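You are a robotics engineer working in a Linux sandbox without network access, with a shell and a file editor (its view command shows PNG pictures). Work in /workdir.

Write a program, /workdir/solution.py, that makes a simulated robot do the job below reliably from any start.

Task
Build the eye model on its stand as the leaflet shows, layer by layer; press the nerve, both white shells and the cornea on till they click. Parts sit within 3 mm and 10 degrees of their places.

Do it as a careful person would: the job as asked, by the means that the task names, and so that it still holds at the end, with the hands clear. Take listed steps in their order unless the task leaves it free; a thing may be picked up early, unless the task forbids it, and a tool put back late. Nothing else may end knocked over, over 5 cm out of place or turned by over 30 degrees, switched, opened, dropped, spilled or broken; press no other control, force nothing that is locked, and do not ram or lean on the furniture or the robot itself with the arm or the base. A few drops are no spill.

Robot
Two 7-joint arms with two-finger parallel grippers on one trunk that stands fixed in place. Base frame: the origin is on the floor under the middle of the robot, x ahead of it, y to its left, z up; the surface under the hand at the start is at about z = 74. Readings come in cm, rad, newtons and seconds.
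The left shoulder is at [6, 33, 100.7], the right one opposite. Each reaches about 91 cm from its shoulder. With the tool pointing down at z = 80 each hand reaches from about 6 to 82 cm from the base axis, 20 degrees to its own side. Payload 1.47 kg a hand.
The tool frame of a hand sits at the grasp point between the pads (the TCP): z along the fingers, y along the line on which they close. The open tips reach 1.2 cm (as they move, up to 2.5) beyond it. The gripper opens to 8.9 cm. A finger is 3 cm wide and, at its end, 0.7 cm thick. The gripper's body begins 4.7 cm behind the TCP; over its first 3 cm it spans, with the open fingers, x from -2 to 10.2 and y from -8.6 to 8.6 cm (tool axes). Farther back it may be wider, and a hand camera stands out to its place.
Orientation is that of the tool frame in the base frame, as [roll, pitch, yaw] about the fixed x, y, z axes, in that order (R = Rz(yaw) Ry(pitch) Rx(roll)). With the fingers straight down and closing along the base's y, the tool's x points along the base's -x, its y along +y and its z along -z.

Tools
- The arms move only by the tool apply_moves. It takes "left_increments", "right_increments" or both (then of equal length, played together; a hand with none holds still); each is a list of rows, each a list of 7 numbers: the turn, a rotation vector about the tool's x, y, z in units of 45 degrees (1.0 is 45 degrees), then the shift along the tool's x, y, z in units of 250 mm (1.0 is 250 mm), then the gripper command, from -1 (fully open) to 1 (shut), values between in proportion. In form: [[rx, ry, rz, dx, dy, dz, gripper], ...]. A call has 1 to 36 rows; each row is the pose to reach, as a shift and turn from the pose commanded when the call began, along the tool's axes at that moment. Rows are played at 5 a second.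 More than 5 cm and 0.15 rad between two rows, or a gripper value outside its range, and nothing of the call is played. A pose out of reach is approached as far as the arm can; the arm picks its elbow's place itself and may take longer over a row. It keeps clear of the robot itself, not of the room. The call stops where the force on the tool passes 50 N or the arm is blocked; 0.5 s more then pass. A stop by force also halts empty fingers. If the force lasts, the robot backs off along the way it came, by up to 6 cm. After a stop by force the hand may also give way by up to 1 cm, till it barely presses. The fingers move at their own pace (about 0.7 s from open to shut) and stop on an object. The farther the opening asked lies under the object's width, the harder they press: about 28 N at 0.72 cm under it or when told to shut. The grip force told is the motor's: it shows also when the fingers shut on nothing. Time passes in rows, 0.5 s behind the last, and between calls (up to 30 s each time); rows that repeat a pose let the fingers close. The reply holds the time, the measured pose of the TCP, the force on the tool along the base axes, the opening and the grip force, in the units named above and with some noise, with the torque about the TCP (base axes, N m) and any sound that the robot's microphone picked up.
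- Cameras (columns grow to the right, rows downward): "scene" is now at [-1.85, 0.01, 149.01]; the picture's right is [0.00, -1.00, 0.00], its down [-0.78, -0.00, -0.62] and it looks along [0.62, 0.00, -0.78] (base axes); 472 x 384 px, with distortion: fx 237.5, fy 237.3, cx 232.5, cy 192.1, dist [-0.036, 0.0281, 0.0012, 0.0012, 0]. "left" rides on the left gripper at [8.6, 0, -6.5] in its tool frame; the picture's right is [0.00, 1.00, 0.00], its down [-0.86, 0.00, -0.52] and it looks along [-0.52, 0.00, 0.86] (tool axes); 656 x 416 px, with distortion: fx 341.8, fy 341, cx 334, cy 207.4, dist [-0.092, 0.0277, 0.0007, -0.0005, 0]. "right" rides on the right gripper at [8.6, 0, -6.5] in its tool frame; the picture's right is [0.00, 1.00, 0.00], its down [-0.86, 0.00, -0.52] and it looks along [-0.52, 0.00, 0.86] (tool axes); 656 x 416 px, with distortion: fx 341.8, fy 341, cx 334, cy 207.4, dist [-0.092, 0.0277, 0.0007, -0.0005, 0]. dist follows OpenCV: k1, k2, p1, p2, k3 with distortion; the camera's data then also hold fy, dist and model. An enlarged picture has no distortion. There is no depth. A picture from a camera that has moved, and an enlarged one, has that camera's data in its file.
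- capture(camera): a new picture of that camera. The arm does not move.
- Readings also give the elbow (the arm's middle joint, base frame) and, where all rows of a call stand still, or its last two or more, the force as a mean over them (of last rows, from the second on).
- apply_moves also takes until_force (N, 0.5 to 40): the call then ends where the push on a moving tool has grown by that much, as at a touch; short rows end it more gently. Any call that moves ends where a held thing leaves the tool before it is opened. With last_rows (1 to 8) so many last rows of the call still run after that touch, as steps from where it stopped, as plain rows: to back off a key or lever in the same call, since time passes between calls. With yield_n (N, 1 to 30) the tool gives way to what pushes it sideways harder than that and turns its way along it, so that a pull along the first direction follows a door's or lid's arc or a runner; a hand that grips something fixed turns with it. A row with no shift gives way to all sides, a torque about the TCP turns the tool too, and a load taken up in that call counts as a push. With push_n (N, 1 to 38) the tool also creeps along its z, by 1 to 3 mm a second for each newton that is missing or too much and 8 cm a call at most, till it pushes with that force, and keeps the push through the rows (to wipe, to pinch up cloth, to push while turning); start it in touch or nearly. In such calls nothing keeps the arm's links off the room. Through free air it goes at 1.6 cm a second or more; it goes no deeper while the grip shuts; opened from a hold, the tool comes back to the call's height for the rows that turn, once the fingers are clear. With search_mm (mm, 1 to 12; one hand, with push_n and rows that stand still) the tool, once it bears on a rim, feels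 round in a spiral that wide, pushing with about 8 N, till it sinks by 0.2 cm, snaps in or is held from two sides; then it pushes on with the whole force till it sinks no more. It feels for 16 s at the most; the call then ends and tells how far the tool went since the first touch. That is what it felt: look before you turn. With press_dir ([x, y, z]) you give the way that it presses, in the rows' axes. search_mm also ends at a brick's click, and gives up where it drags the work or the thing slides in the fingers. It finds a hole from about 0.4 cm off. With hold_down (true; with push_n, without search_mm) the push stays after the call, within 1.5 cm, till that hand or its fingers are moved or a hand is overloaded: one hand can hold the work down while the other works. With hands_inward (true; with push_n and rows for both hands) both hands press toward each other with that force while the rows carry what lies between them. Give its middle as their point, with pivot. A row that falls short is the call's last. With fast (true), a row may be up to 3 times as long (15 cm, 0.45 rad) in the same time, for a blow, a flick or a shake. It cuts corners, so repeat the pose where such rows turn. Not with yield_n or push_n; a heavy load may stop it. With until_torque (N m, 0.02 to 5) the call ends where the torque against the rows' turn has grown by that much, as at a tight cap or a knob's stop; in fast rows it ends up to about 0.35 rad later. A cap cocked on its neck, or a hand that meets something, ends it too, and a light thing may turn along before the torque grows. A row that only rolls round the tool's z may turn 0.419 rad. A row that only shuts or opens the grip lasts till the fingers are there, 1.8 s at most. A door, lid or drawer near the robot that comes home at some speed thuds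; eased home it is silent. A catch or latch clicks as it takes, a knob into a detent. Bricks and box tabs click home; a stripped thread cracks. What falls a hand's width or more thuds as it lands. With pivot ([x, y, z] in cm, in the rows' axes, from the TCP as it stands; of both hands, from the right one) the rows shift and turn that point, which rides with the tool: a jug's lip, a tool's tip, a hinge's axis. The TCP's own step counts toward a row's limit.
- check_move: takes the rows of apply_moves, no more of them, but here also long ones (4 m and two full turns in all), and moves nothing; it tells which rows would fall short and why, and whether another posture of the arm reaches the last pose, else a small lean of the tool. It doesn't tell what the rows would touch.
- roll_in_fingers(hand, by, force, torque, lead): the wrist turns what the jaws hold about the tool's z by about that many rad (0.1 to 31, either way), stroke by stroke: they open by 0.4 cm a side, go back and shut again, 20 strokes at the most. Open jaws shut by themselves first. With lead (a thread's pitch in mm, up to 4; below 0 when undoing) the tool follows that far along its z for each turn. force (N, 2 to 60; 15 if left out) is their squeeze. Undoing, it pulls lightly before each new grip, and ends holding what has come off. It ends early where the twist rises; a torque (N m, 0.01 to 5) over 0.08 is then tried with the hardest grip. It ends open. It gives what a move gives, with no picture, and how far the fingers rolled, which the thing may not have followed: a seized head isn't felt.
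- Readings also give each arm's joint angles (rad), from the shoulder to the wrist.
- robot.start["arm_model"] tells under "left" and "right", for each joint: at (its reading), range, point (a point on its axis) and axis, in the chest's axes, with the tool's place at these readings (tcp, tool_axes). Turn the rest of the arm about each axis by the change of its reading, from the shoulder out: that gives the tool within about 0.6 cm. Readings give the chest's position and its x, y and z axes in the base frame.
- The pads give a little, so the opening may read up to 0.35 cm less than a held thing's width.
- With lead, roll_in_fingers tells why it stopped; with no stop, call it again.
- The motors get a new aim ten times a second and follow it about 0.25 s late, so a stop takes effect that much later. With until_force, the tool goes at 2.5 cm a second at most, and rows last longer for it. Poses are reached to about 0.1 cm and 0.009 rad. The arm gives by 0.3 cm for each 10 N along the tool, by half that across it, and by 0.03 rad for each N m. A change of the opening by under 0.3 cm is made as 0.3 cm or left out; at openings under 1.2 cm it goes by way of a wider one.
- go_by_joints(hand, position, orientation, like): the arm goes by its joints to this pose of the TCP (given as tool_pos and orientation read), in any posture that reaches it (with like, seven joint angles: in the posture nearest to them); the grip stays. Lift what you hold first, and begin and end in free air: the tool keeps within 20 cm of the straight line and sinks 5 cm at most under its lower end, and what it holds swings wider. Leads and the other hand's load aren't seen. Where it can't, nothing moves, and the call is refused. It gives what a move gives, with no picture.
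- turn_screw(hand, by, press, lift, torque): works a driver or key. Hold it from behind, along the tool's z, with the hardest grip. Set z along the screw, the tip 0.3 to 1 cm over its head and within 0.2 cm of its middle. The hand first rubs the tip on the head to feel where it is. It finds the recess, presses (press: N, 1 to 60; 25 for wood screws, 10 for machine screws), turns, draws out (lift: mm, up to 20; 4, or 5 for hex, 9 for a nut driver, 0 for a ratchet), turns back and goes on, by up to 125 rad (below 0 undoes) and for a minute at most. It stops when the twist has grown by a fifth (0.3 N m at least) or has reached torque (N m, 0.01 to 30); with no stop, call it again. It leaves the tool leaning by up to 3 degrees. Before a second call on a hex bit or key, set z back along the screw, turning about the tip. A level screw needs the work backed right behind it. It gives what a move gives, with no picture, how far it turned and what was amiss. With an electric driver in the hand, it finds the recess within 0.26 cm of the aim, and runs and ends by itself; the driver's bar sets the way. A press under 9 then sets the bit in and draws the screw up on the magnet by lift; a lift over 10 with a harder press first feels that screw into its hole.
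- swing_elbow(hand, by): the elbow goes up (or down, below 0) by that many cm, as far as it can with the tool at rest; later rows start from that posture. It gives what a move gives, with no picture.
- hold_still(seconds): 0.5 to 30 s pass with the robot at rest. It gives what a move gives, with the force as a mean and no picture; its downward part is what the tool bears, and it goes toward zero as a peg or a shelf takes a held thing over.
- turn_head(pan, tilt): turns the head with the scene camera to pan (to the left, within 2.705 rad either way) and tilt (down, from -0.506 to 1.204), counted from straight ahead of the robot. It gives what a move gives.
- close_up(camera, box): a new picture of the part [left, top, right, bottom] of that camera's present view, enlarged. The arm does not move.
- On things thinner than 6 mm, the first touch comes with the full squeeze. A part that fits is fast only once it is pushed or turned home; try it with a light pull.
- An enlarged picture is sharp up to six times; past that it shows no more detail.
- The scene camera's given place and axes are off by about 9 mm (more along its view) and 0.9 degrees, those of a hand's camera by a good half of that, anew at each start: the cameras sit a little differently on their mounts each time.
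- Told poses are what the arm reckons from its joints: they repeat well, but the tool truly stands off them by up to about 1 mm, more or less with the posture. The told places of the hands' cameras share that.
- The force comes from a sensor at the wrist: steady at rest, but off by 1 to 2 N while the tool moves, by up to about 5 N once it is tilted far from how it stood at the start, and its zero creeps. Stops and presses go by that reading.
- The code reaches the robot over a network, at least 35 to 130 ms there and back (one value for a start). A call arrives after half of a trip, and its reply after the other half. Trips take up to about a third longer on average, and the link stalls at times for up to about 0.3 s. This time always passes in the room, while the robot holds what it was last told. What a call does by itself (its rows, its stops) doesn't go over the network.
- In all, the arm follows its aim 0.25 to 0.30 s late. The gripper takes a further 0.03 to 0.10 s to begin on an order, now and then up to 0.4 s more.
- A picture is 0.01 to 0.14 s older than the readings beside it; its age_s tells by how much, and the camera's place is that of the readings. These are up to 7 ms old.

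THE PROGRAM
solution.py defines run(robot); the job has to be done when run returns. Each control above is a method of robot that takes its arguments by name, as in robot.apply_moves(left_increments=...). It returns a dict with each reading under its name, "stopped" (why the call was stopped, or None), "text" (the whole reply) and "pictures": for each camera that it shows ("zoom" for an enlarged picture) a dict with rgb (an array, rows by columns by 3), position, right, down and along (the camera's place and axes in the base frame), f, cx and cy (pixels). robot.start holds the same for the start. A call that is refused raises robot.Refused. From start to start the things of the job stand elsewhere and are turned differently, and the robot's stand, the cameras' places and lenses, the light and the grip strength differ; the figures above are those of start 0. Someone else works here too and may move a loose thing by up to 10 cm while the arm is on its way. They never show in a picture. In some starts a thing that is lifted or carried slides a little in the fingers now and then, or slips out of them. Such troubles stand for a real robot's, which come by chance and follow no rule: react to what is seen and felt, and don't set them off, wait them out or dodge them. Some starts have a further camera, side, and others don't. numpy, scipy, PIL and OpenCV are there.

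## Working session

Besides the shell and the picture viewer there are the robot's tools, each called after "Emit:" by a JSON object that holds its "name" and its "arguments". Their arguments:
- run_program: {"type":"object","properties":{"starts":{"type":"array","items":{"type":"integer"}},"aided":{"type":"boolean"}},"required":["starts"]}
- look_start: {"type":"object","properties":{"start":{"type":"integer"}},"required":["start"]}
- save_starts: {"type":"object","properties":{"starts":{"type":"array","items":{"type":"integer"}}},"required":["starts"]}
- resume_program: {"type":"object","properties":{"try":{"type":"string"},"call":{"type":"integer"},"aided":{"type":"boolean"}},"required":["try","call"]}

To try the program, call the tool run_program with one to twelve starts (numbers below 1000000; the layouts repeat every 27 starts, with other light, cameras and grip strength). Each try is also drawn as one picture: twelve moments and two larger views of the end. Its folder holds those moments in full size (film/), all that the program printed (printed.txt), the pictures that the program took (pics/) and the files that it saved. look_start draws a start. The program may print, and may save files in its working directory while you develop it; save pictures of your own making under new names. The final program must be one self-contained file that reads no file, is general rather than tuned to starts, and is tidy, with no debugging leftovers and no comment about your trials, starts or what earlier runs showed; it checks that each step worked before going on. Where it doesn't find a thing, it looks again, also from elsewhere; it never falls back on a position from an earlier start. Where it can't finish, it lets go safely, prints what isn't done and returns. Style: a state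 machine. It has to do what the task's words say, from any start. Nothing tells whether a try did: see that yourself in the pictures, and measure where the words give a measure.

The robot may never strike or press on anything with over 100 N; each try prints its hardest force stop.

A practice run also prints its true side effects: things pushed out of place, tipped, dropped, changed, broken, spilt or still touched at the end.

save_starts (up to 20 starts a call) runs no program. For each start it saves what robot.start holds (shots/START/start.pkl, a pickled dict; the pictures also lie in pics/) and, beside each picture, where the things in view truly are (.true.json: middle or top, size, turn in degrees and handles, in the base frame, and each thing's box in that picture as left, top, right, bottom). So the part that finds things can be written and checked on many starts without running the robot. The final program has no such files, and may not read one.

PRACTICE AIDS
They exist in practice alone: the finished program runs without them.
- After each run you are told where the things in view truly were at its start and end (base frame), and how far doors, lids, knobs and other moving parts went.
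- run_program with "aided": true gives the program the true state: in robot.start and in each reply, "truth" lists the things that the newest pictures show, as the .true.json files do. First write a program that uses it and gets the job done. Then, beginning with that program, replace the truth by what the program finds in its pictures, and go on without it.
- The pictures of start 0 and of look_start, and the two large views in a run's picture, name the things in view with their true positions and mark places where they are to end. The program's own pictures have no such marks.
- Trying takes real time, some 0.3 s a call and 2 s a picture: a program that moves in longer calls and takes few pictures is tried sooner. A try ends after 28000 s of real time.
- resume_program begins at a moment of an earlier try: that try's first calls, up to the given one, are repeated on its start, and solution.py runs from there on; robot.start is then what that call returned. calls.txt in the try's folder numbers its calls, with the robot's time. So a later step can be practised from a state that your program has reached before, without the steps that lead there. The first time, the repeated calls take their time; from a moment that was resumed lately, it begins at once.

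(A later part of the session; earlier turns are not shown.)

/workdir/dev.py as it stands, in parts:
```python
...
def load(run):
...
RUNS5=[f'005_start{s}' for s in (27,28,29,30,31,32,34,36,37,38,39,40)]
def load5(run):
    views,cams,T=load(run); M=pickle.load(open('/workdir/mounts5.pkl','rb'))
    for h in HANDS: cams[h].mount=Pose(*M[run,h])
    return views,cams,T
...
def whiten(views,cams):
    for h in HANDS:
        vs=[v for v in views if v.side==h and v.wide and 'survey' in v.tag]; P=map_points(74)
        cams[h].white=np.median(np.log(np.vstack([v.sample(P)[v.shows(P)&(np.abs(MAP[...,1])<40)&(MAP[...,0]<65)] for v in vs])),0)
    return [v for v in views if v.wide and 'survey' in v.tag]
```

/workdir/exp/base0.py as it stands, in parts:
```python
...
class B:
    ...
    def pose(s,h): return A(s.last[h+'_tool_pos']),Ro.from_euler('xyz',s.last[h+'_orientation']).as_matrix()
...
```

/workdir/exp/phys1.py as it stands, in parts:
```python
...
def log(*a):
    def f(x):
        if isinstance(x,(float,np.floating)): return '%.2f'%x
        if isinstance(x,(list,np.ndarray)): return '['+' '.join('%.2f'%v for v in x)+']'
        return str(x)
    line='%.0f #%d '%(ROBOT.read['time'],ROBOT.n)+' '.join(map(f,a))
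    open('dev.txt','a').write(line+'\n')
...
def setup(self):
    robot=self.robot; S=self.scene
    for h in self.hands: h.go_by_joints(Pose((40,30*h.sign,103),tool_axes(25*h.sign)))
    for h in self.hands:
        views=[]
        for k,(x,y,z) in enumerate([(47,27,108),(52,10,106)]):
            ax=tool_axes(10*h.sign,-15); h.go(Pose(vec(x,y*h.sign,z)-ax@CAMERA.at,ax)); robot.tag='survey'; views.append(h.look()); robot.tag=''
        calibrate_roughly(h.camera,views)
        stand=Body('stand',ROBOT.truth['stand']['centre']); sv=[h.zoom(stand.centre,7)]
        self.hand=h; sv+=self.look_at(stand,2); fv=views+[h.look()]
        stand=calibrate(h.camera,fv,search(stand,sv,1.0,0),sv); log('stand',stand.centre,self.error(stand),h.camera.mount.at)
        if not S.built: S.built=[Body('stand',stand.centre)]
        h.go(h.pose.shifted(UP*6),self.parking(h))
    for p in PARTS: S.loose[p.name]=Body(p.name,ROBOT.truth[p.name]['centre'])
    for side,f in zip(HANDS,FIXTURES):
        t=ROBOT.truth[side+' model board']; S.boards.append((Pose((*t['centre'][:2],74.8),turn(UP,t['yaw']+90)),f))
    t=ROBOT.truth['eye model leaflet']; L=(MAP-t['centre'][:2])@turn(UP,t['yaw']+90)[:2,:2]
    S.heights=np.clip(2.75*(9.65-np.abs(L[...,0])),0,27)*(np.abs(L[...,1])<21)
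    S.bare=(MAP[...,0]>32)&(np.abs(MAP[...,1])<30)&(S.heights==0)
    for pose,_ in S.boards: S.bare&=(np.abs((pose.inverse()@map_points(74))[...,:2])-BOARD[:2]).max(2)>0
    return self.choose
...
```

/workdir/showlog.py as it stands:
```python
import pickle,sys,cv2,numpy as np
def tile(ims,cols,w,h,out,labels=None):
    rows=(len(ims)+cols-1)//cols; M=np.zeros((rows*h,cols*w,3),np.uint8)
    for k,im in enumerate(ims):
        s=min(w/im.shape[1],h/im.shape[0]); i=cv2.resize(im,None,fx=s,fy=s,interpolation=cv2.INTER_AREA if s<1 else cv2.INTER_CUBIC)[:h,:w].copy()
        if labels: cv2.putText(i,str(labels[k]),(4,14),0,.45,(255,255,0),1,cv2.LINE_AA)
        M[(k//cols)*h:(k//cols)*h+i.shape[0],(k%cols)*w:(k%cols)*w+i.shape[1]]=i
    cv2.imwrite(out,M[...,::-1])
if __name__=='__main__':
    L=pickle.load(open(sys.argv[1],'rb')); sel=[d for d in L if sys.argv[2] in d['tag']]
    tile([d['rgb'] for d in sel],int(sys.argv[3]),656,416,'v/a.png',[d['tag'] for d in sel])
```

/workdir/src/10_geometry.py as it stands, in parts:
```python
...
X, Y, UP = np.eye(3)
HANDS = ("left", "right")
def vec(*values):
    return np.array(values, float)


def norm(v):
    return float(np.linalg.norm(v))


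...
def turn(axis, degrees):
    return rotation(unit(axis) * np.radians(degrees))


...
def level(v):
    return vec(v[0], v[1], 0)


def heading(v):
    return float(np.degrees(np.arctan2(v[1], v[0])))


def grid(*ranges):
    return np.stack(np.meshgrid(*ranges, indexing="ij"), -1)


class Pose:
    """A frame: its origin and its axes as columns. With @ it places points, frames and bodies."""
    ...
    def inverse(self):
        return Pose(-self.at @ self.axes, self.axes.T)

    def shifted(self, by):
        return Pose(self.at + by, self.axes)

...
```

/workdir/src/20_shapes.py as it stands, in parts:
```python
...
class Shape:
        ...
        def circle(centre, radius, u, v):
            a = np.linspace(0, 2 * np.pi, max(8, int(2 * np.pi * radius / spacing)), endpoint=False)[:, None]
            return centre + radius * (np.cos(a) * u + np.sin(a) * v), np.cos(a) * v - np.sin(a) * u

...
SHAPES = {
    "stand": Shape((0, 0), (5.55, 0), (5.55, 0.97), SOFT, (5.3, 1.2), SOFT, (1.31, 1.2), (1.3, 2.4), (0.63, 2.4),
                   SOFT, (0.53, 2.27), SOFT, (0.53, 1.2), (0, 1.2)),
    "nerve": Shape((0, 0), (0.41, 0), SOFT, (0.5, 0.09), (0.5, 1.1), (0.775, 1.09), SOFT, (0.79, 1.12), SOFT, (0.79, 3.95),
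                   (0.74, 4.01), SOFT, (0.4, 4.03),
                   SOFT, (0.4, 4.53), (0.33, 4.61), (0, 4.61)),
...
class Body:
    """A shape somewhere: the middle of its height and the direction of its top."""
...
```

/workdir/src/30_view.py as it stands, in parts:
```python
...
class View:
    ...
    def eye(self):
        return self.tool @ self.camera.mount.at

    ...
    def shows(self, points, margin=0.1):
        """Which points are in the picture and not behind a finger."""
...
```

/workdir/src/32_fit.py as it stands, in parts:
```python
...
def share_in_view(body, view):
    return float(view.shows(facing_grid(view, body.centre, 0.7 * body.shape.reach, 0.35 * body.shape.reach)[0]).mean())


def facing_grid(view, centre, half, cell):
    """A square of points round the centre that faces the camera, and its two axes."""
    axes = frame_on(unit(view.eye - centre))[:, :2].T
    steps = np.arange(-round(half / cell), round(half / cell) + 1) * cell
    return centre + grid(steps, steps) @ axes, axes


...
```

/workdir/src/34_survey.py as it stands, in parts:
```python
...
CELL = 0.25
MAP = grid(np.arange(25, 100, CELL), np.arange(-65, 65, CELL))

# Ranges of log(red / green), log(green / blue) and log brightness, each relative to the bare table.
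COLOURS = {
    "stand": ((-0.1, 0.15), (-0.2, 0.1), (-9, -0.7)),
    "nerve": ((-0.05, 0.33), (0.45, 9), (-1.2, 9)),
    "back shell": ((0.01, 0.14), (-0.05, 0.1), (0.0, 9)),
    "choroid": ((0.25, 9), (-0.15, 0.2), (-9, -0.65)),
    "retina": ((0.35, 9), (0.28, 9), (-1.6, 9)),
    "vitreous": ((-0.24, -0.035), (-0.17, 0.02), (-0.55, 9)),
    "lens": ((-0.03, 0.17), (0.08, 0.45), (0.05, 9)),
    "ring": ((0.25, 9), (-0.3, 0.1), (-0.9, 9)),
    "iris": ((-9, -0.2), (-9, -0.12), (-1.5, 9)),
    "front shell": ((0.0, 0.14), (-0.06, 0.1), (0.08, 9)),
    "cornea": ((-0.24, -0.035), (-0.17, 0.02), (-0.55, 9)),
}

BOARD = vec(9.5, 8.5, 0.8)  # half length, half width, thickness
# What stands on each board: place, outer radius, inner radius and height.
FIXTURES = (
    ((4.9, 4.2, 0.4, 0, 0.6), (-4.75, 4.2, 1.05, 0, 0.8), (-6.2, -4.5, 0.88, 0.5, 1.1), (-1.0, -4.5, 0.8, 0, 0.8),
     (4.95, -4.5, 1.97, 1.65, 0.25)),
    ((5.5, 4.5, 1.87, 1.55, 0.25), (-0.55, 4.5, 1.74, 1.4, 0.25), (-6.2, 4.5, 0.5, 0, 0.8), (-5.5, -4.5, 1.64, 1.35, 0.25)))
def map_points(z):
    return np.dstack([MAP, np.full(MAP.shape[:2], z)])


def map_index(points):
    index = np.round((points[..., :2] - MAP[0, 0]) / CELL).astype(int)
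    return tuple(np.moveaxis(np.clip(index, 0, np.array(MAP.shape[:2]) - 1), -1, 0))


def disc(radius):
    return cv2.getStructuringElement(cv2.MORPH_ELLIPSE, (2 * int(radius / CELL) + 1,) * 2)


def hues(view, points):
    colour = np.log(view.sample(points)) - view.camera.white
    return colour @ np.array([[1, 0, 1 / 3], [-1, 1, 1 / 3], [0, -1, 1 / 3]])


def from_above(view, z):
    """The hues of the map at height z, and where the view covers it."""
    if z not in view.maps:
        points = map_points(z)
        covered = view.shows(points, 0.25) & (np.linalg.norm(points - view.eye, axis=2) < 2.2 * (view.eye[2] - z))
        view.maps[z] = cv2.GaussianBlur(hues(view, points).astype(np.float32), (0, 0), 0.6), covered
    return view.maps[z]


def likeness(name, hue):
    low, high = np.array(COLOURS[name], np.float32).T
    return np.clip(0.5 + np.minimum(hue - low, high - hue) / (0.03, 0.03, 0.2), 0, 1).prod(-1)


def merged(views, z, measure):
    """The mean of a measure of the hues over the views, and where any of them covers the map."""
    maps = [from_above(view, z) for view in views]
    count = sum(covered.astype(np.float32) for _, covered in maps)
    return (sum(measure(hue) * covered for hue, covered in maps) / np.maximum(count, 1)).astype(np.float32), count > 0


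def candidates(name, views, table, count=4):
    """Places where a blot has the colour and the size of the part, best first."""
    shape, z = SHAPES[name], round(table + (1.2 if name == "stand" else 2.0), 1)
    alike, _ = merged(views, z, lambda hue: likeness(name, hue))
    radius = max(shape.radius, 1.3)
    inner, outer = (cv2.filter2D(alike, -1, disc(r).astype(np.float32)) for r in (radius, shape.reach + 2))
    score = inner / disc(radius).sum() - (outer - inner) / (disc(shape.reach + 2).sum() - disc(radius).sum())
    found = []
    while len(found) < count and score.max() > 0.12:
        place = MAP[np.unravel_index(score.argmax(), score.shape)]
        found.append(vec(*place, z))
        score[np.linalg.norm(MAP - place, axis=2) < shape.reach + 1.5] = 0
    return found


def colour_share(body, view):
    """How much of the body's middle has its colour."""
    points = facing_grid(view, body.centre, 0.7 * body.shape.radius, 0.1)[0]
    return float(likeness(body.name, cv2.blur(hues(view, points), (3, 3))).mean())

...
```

View /workdir/v/a.png

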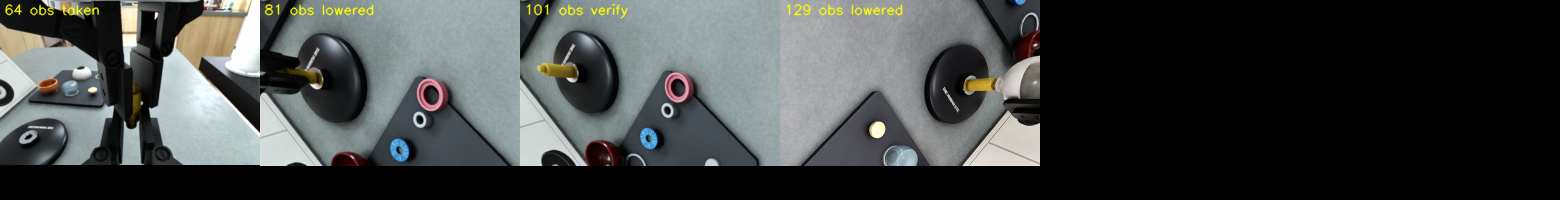

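```bash
cd /workdir
cat > t10.py <<'E'
from dev import *
P5=pickle.load(open('poses5.pkl','rb')); D={}
for run in RUNS5:
    views,cams,T=load5(run); W=whiten(views,cams)
    for n in ('back shell','front shell','lens','nerve','vitreous','cornea'):
        b=Body(n,*P5[run,n][:2]); H=[]
        for v in W:
            if share_in_view(b,v)>.95 and norm(v.eye-b.centre)<48:
                pts=facing_grid(v,b.centre,.6*b.shape.radius,.1)[0]; H.append(np.median(hues(v,pts).reshape(-1,3),0))
        D.setdefault(n,[]).append((run[9:],np.array(H)))
    for side in HANDS:
        t=T[side+' model board']; pose=Pose((*t['centre'][:2],74.8),turn(UP,t['yaw']+90)); pts=pose@np.dstack([grid(np.arange(-8,8.),np.arange(-2,2.)),np.zeros((16,4))])
        D.setdefault('board',[]).append((run[9:]+' %d'%(t['yaw']+90),np.array([np.median(hues(v,pts).reshape(-1,3),0) for v in W if v.shows(pts).mean()>.9 and v.side==side])))
for n,l in D.items():
    A=np.vstack([h for _,h in l if len(h)]); print(n,len(A),'missing',[r for r,h in l if not len(h)]); print(np.percentile(A,[0,10,50,90,100],axis=0).T)
print([r for r,_ in D['board']])
E
python t10.py
```

```text
back shell 19 missing []
[[-0.02  0.04  0.06  0.08  0.08]
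 [ 0.01  0.02  0.03  0.05  0.06]
 [ 0.02  0.03  0.16  0.29  0.39]]
front shell 20 missing []
[[ 0.03  0.04  0.06  0.07  0.09]
 [-0.    0.    0.03  0.03  0.05]
 [ 0.24  0.27  0.41  0.51  0.59]]
lens 35 missing []
[[-0.02  0.05  0.07  0.11  0.12]
 [ 0.01  0.06  0.16  0.21  0.25]
 [ 0.31  0.34  0.47  0.63  0.71]]
nerve 25 missing []
[[ 0.06  0.09  0.14  0.17  0.2 ]
 [ 0.69  0.71  0.82  0.95  0.97]
 [-0.16  0.03  0.17  0.3   0.32]]
vitreous 34 missing []
[[-0.13 -0.1  -0.09 -0.05 -0.03]
 [-0.06 -0.06 -0.05 -0.03  0.  ]
 [-0.03  0.12  0.25  0.34  0.45]]
cornea 29 missing []
[[-0.17 -0.14 -0.1  -0.08 -0.01]
 [-0.09 -0.08 -0.06 -0.05 -0.03]
 [-0.13 -0.03  0.09  0.23  0.33]]
board 45 missing []
[[-0.06 -0.01  0.01  0.02  0.03]
 [-0.07 -0.07 -0.06 -0.05 -0.03]
 [-0.98 -0.82 -0.66 -0.53 -0.46]]
['27 -8', '27 0', '28 5', '28 -5', '29 9', '29 0', '30 -3', '30 0', '31 -7', '31 0', '32 0', '32 1', '34 0', '34 0', '36 0', '36 -4', '37 2', '37 -10', '38 -5', '38 3', '39 1', '39 3', '40 3', '40 16']
```

```bash
cd /workdir && python - <<'E'
s=open('/workdir/src/34_survey.py').read()
a=s.index('# Ranges of log'); b=s.index('BOARD = ')
s=s[:a]+'''# Ranges of log(red / green), log(green / blue) and log brightness, each relative to the bare table.
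WHITE, CLEAR = ((-0.02, 0.14), (-0.04, 0.11), (-0.15, 9)), ((-0.24, -0.02), (-0.17, 0.02), (-0.35, 9))
COLOURS = {
    "stand": ((-0.1, 0.15), (-0.2, 0.1), (-9, -0.7)),
    "nerve": ((-0.05, 0.33), (0.45, 9), (-1.2, 9)),
    "back shell": WHITE,
    "choroid": ((0.25, 9), (-0.15, 0.2), (-9, -0.65)),
    "retina": ((0.35, 9), (0.28, 9), (-1.6, 9)),
    "vitreous": CLEAR,
    "lens": ((-0.06, 0.18), (0.0, 0.45), (0.15, 9)),
    "ring": ((0.25, 9), (-0.3, 0.1), (-0.9, 9)),
    "iris": ((-9, -0.2), (-9, -0.12), (-1.5, 9)),
    "front shell": WHITE,
    "cornea": CLEAR,
    "board": ((-0.12, 0.1), (-0.16, 0.05), (-9, -0.32)),
    "fixture": ((-0.07, 0.1), (-0.14, 0.05), (-0.2, 9)),
}

'''+s[b:]
a=s.index('def from_above')
s=s[:a]+'''def from_above(view, z):
    """The map as the view shows it if all lay at height z: its hues, where it is covered, and where it is bare
    table. That is what is smooth and can be flooded from the near side without crossing an edge."""
    z = round(z, 1)
    if z not in view.maps:
        points = map_points(z)
        covered = view.shows(points, 0.25) & (np.linalg.norm(points - view.eye, axis=2) < 2.2 * (view.eye[2] - z))
        hue = cv2.GaussianBlur(hues(view, points).astype(np.float32), (0, 0), 0.6)
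        slope = np.linalg.norm(np.stack(np.gradient(hue, axis=(0, 1))), axis=(0, 3))
        smooth = covered & (slope < 0.045) & (np.abs(hue[..., :2]).max(2) < 0.13) & (hue[..., 2] > -0.6)
        count, labels, stats, _ = cv2.connectedComponentsWithStats(
            cv2.morphologyEx(smooth.astype(np.uint8), cv2.MORPH_OPEN, disc(0.5)), connectivity=4)
        near = np.unique(labels[MAP[..., 0] < view.eye[0] + 6])
        table = [k for k in near if k and stats[k, 4] * CELL ** 2 > 30 and hue[labels == k, 2].mean() > -0.35]
        view.maps[z] = hue, covered, np.isin(labels, table)
    return view.maps[z]


def likeness(name, hue):
    low, high = np.array(COLOURS[name], np.float32).T
    return np.clip(0.5 + np.minimum(hue - low, high - hue) / (0.03, 0.03, 0.2), 0, 1).prod(-1)


def colour_map(name, views, z):
    """For each place of the map, the share of the views covering it that show this colour; and where any covers it."""
    maps = [from_above(view, z) for view in views]
    count = sum(covered.astype(np.float32) for _, covered, _ in maps)
    total = sum(likeness(name, hue) * (covered & ~bare) for hue, covered, bare in maps)
    return (total / np.maximum(count, 1)).astype(np.float32), count > 0


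def candidates(name, views, table, allowed, count=5):
    """Places where a blot has the colour and the size of the part, best first."""
    shape, z = SHAPES[name], table + (1.2 if name == "stand" else 2.0)
    alike = colour_map(name, views, z)[0]
    radius = max(shape.radius, 1.2)
    inner, outer = (cv2.filter2D(alike, -1, disc(r).astype(np.float32)) for r in (radius, shape.reach + 2))
    score = inner / disc(radius).sum() - (outer - inner) / (disc(shape.reach + 2).sum() - disc(radius).sum())
    score *= allowed
    found = []
    while len(found) < count and score.max() > 0.12:
        place = MAP[np.unravel_index(score.argmax(), score.shape)]
        found.append(vec(*place, z))
        score[np.linalg.norm(MAP - place, axis=2) < shape.reach + 1] = 0
    return found


def colour_share(body, view):
    """How much of the body's middle has its colour."""
    points = facing_grid(view, body.centre, 0.7 * body.shape.radius, 0.1)[0]
    return float(likeness(body.name, cv2.blur(hues(view, points), (3, 3))).mean())


def find_boards(views, table):
    """The two dark boards, each as its pose and its fixtures."""
    dark, covered = colour_map("board", views, table + 0.6)
    dark, light = (dark - 0.5) * covered, cv2.blur(colour_map("fixture", views, table + 1.2)[0], (2, 2))
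    steps = grid(*[np.arange(-56, 57) * CELL] * 2)
    yaws, scores = np.arange(-42, 43, 3), []
    for yaw in yaws:
        out = (np.abs(steps @ turn(UP, yaw)[:2, :2]) - BOARD[:2]).max(2)
        band = -np.sign(out) * np.clip(1.5 - np.abs(out), 0, 1)
        scores.append(cv2.filter2D(dark, -1, (band / np.abs(band).sum()).astype(np.float32)))
    scores, boards = np.array(scores), []
    around = np.array([turn(UP, a) @ X for a in range(0, 360, 20)])
    shifts = grid(*[np.arange(-5, 6) * CELL] * 2, [0]).reshape(-1, 1, 3)
    while len(boards) < 2 and scores.max() > 0.15:
        k, *index = np.unravel_index(scores.argmax(), scores.shape)
        place = vec(*MAP[tuple(index)], table + BOARD[2])
        scores[:, np.linalg.norm(MAP - place[:2], axis=2) < 16] = 0
        choices = []
        for fixtures, flip, yaw in itertools.product(FIXTURES, (0, 180), yaws[k] + np.arange(-6, 7, 1.5)):
            pose = Pose(place, turn(UP, yaw + flip))
            on, off = (np.vstack([vec(x, y, 0) + around * ((outer + inner) / 2 if inside else outer + 0.6)
                                  for x, y, outer, inner, _ in fixtures]) for inside in (True, False))
            gleam = (light[map_index(pose @ on + shifts)] - light[map_index(pose @ off + shifts)]).sum(1) - 4 * np.linalg.norm(shifts[:, 0], axis=1)
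            choices.append((gleam.max() - flip / 36, pose.shifted(shifts[gleam.argmax(), 0]), fixtures))
        boards.append(max(choices, key=lambda choice: choice[0])[1:])
    return boards


def heights_of_the_rest(known):
    """How high things are taken to be where the map shows neither table nor kit. What has table behind it
    is low. What hides all behind it, as the leaflet does, rises steeply from its foot."""
    known = cv2.morphologyEx(known.astype(np.uint8), cv2.MORPH_CLOSE, disc(1.5)) > 0
    last = np.where(known, MAP[..., 0], 0).max(0).astype(np.float32)
    last = np.maximum(cv2.morphologyEx(last[None], cv2.MORPH_CLOSE, np.ones((1, int(10 / CELL) | 1)))[0], 50)
    behind = MAP[..., 0] > last
    rise = [2.75 * CELL * cv2.distanceTransform(area.astype(np.uint8), cv2.DIST_L2, 5) for area in (behind, ~known)]
    return np.maximum(np.minimum(rise[0], 27), np.minimum(rise[1], 7.5) * (MAP[..., 0] > 42))


'''
open('/workdir/src/34_survey.py','w').write(s)
E
cat > t7.py <<'E'
from dev import *
ims=[]; P5=pickle.load(open('poses5.pkl','rb'))
for run in RUNS5:
    views,cams,T=load5(run); W=whiten(views,cams); o=[]; t=time.time()
    for n in SHAPES:
        C=candidates(n,W,74.0,np.abs(MAP[...,1])<50,8); d=[norm(level(c-T[n]['centre'])) for c in C]; k=int(np.argmin(d)) if d else -1
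        if k or d[k]>.7: o.append('%s %d/%d %.1f'%(n[:3],k,len(C),d[k] if d else 99))
    t1=time.time(); B=find_boards(W,74.0); t2=time.time()
    known=np.any([from_above(v,74.0)[2] for v in W],0)
    for p,f in B:
        tr=T[HANDS[FIXTURES.index(f)]+' model board']; o.append('B %.1f %.0f'%(norm(level(p.at-tr['centre'])),heading(p.axes[:,0])-tr['yaw']-90))
        known|=(np.abs((p.inverse()@map_points(74))[...,:2])-BOARD[:2]).max(2)<1
    for n in SHAPES: known|=np.linalg.norm(MAP-T[n]['centre'][:2],axis=2)<SHAPES[n].reach+1
    print(run[9:],' | '.join(o),'t %.1f %.1f'%(t1-t,t2-t1))
    Hh=heights_of_the_rest(known); t=T['eye model leaflet']; L=(MAP-t['centre'][:2])@turn(UP,t['yaw']+90)[:2,:2]
    true=np.clip(2.75*(9.65-np.abs(L[...,0])),0,27)*(np.abs(L[...,1])<21)
    im=np.dstack([np.clip(Hh*9+(Hh>0)*40,0,255),np.clip(true*5+(true>0)*60,0,255),known*120]).astype(np.uint8)
    for n in SHAPES: cv2.circle(im,tuple(int(i) for i in map_index(vec(*T[n]['centre'])))[::-1],int(SHAPES[n].radius/CELL),(255,255,255),1)
    ims.append(im[::-1,::-1].copy())
tile(ims,4,400,231,'v/a.png')
E
python t7.py
```

```text
27 bac 1/8 0.9 | cho 0/1 0.7 | B 0.5 0 | B 0.2 0 t 1.1 0.7
28 bac 0/8 0.9 | fro 1/8 0.4 | B 37.6 -10 | B 0.4 -0 t 1.1 0.6
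29 ner 0/2 0.9 | bac 0/8 1.3 | rin 1/5 0.7 | fro 2/8 0.3 | B 0.2 0 | B 0.4 -3 t 1.0 0.6
30 bac 0/8 2.2 | fro 1/8 0.4 | B 0.2 0 | B 0.5 0 t 1.0 0.6
31 bac 2/8 1.6 | fro 1/8 0.4 | B 0.2 0 | B 0.5 -0 t 1.1 0.6
32 bac 0/8 1.9 | fro 1/8 0.1 | B 0.4 0 | B 0.2 0 t 1.0 0.6
34 sta 0/8 1.2 | bac 1/8 0.5 | vit 0/6 0.8 | fro 0/8 0.9 | B 0.2 0 | B 0.4 0 t 1.0 0.6
36 bac 0/8 2.3 | fro 1/8 0.4 | B 0.1 -0 | B 0.5 0 t 1.0 0.6
37 bac 1/8 0.5 | rin 1/4 0.4 | B 0.2 -0 | B 0.2 -0 t 1.0 0.6
38 fro 1/8 0.6 | B 0.4 -1 | B 0.2 0 t 1.0 0.6
39 bac 0/8 1.6 | fro 2/8 0.2 | B 0.2 -1 | B 0.1 2 t 1.0 0.6
40 bac 0/8 0.8 | ret 0/8 1.0 | fro 3/8 1.1 | B 0.1 -1 | B 0.3 -2 t 1.0 0.6
```

View /workdir/v/a.png

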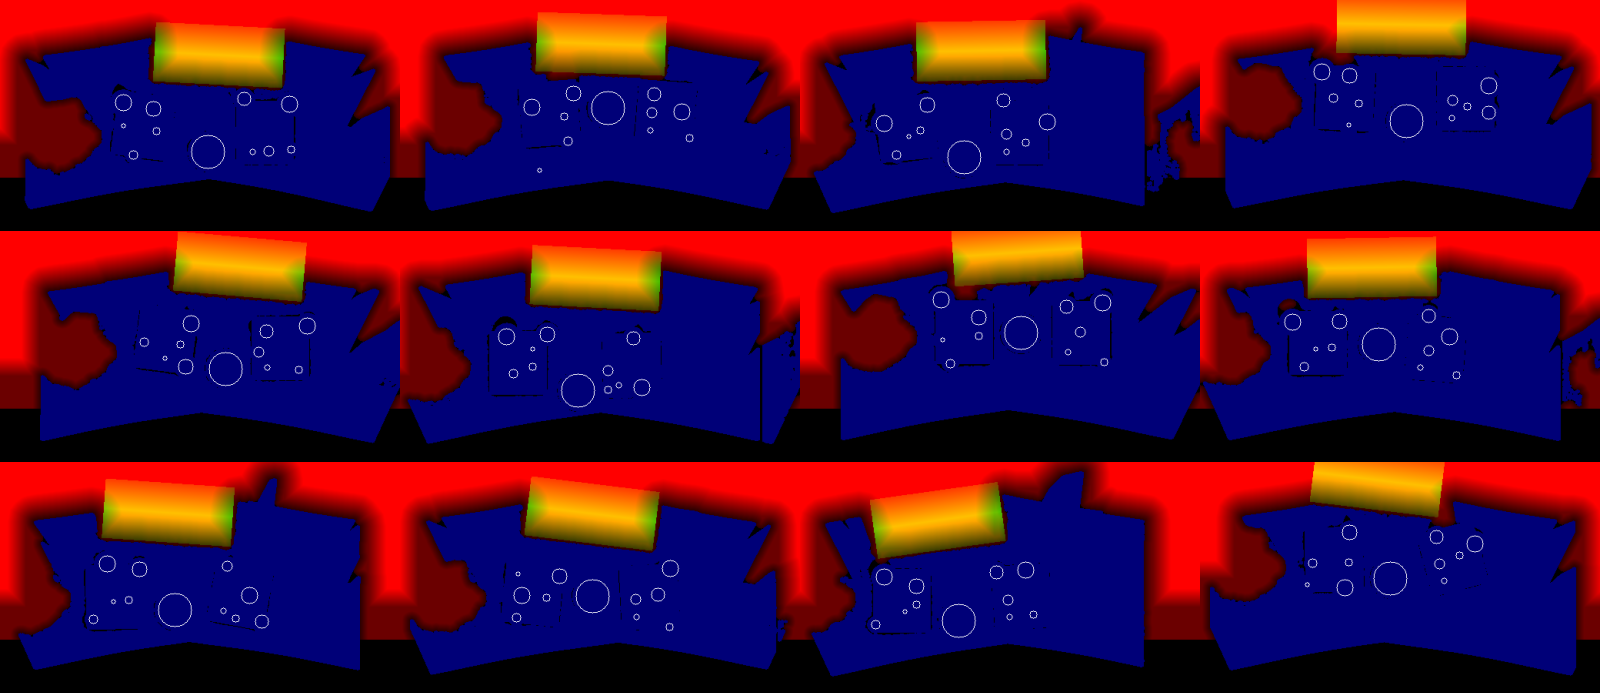

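```bash
cd /workdir; ls; wc -l src/*.py exp/*.py; cat build.sh
```

```text
M6.pkl
M8.pkl
__pycache__
ba.py
ba2.py
ba3.pkl
ba3.py
build.sh
col.py
dev.py
dev0.py
exp
fing.py
fing2.py
kin.py
mont.py
mounts5.pkl
pics
poses5.pkl
runs
shots
showlog.py
solution.py
src
start0
t1.py
t10.py
t2.py
t3.py
t4.py
t5.py
t6.py
t7.py
t8.py
t9.py
tr.py
v
   97 src/10_geometry.py
  166 src/20_shapes.py
  100 src/30_view.py
  198 src/32_fit.py
  141 src/34_survey.py
   78 src/36_scene.py
  143 src/40_hand.py
  185 src/50_plan.py
  214 src/60_job.py
   65 exp/base0.py
   21 exp/collect1.py
   18 exp/logger.py
   63 exp/phys1.py
 1489 total
#!/bin/bash
# build.sh [extra files]: concatenates the sources (or the given list) into solution.py
cd /workdir; cat "$@" > solution.py; python -m py_compile solution.py && wc -l solution.py
```

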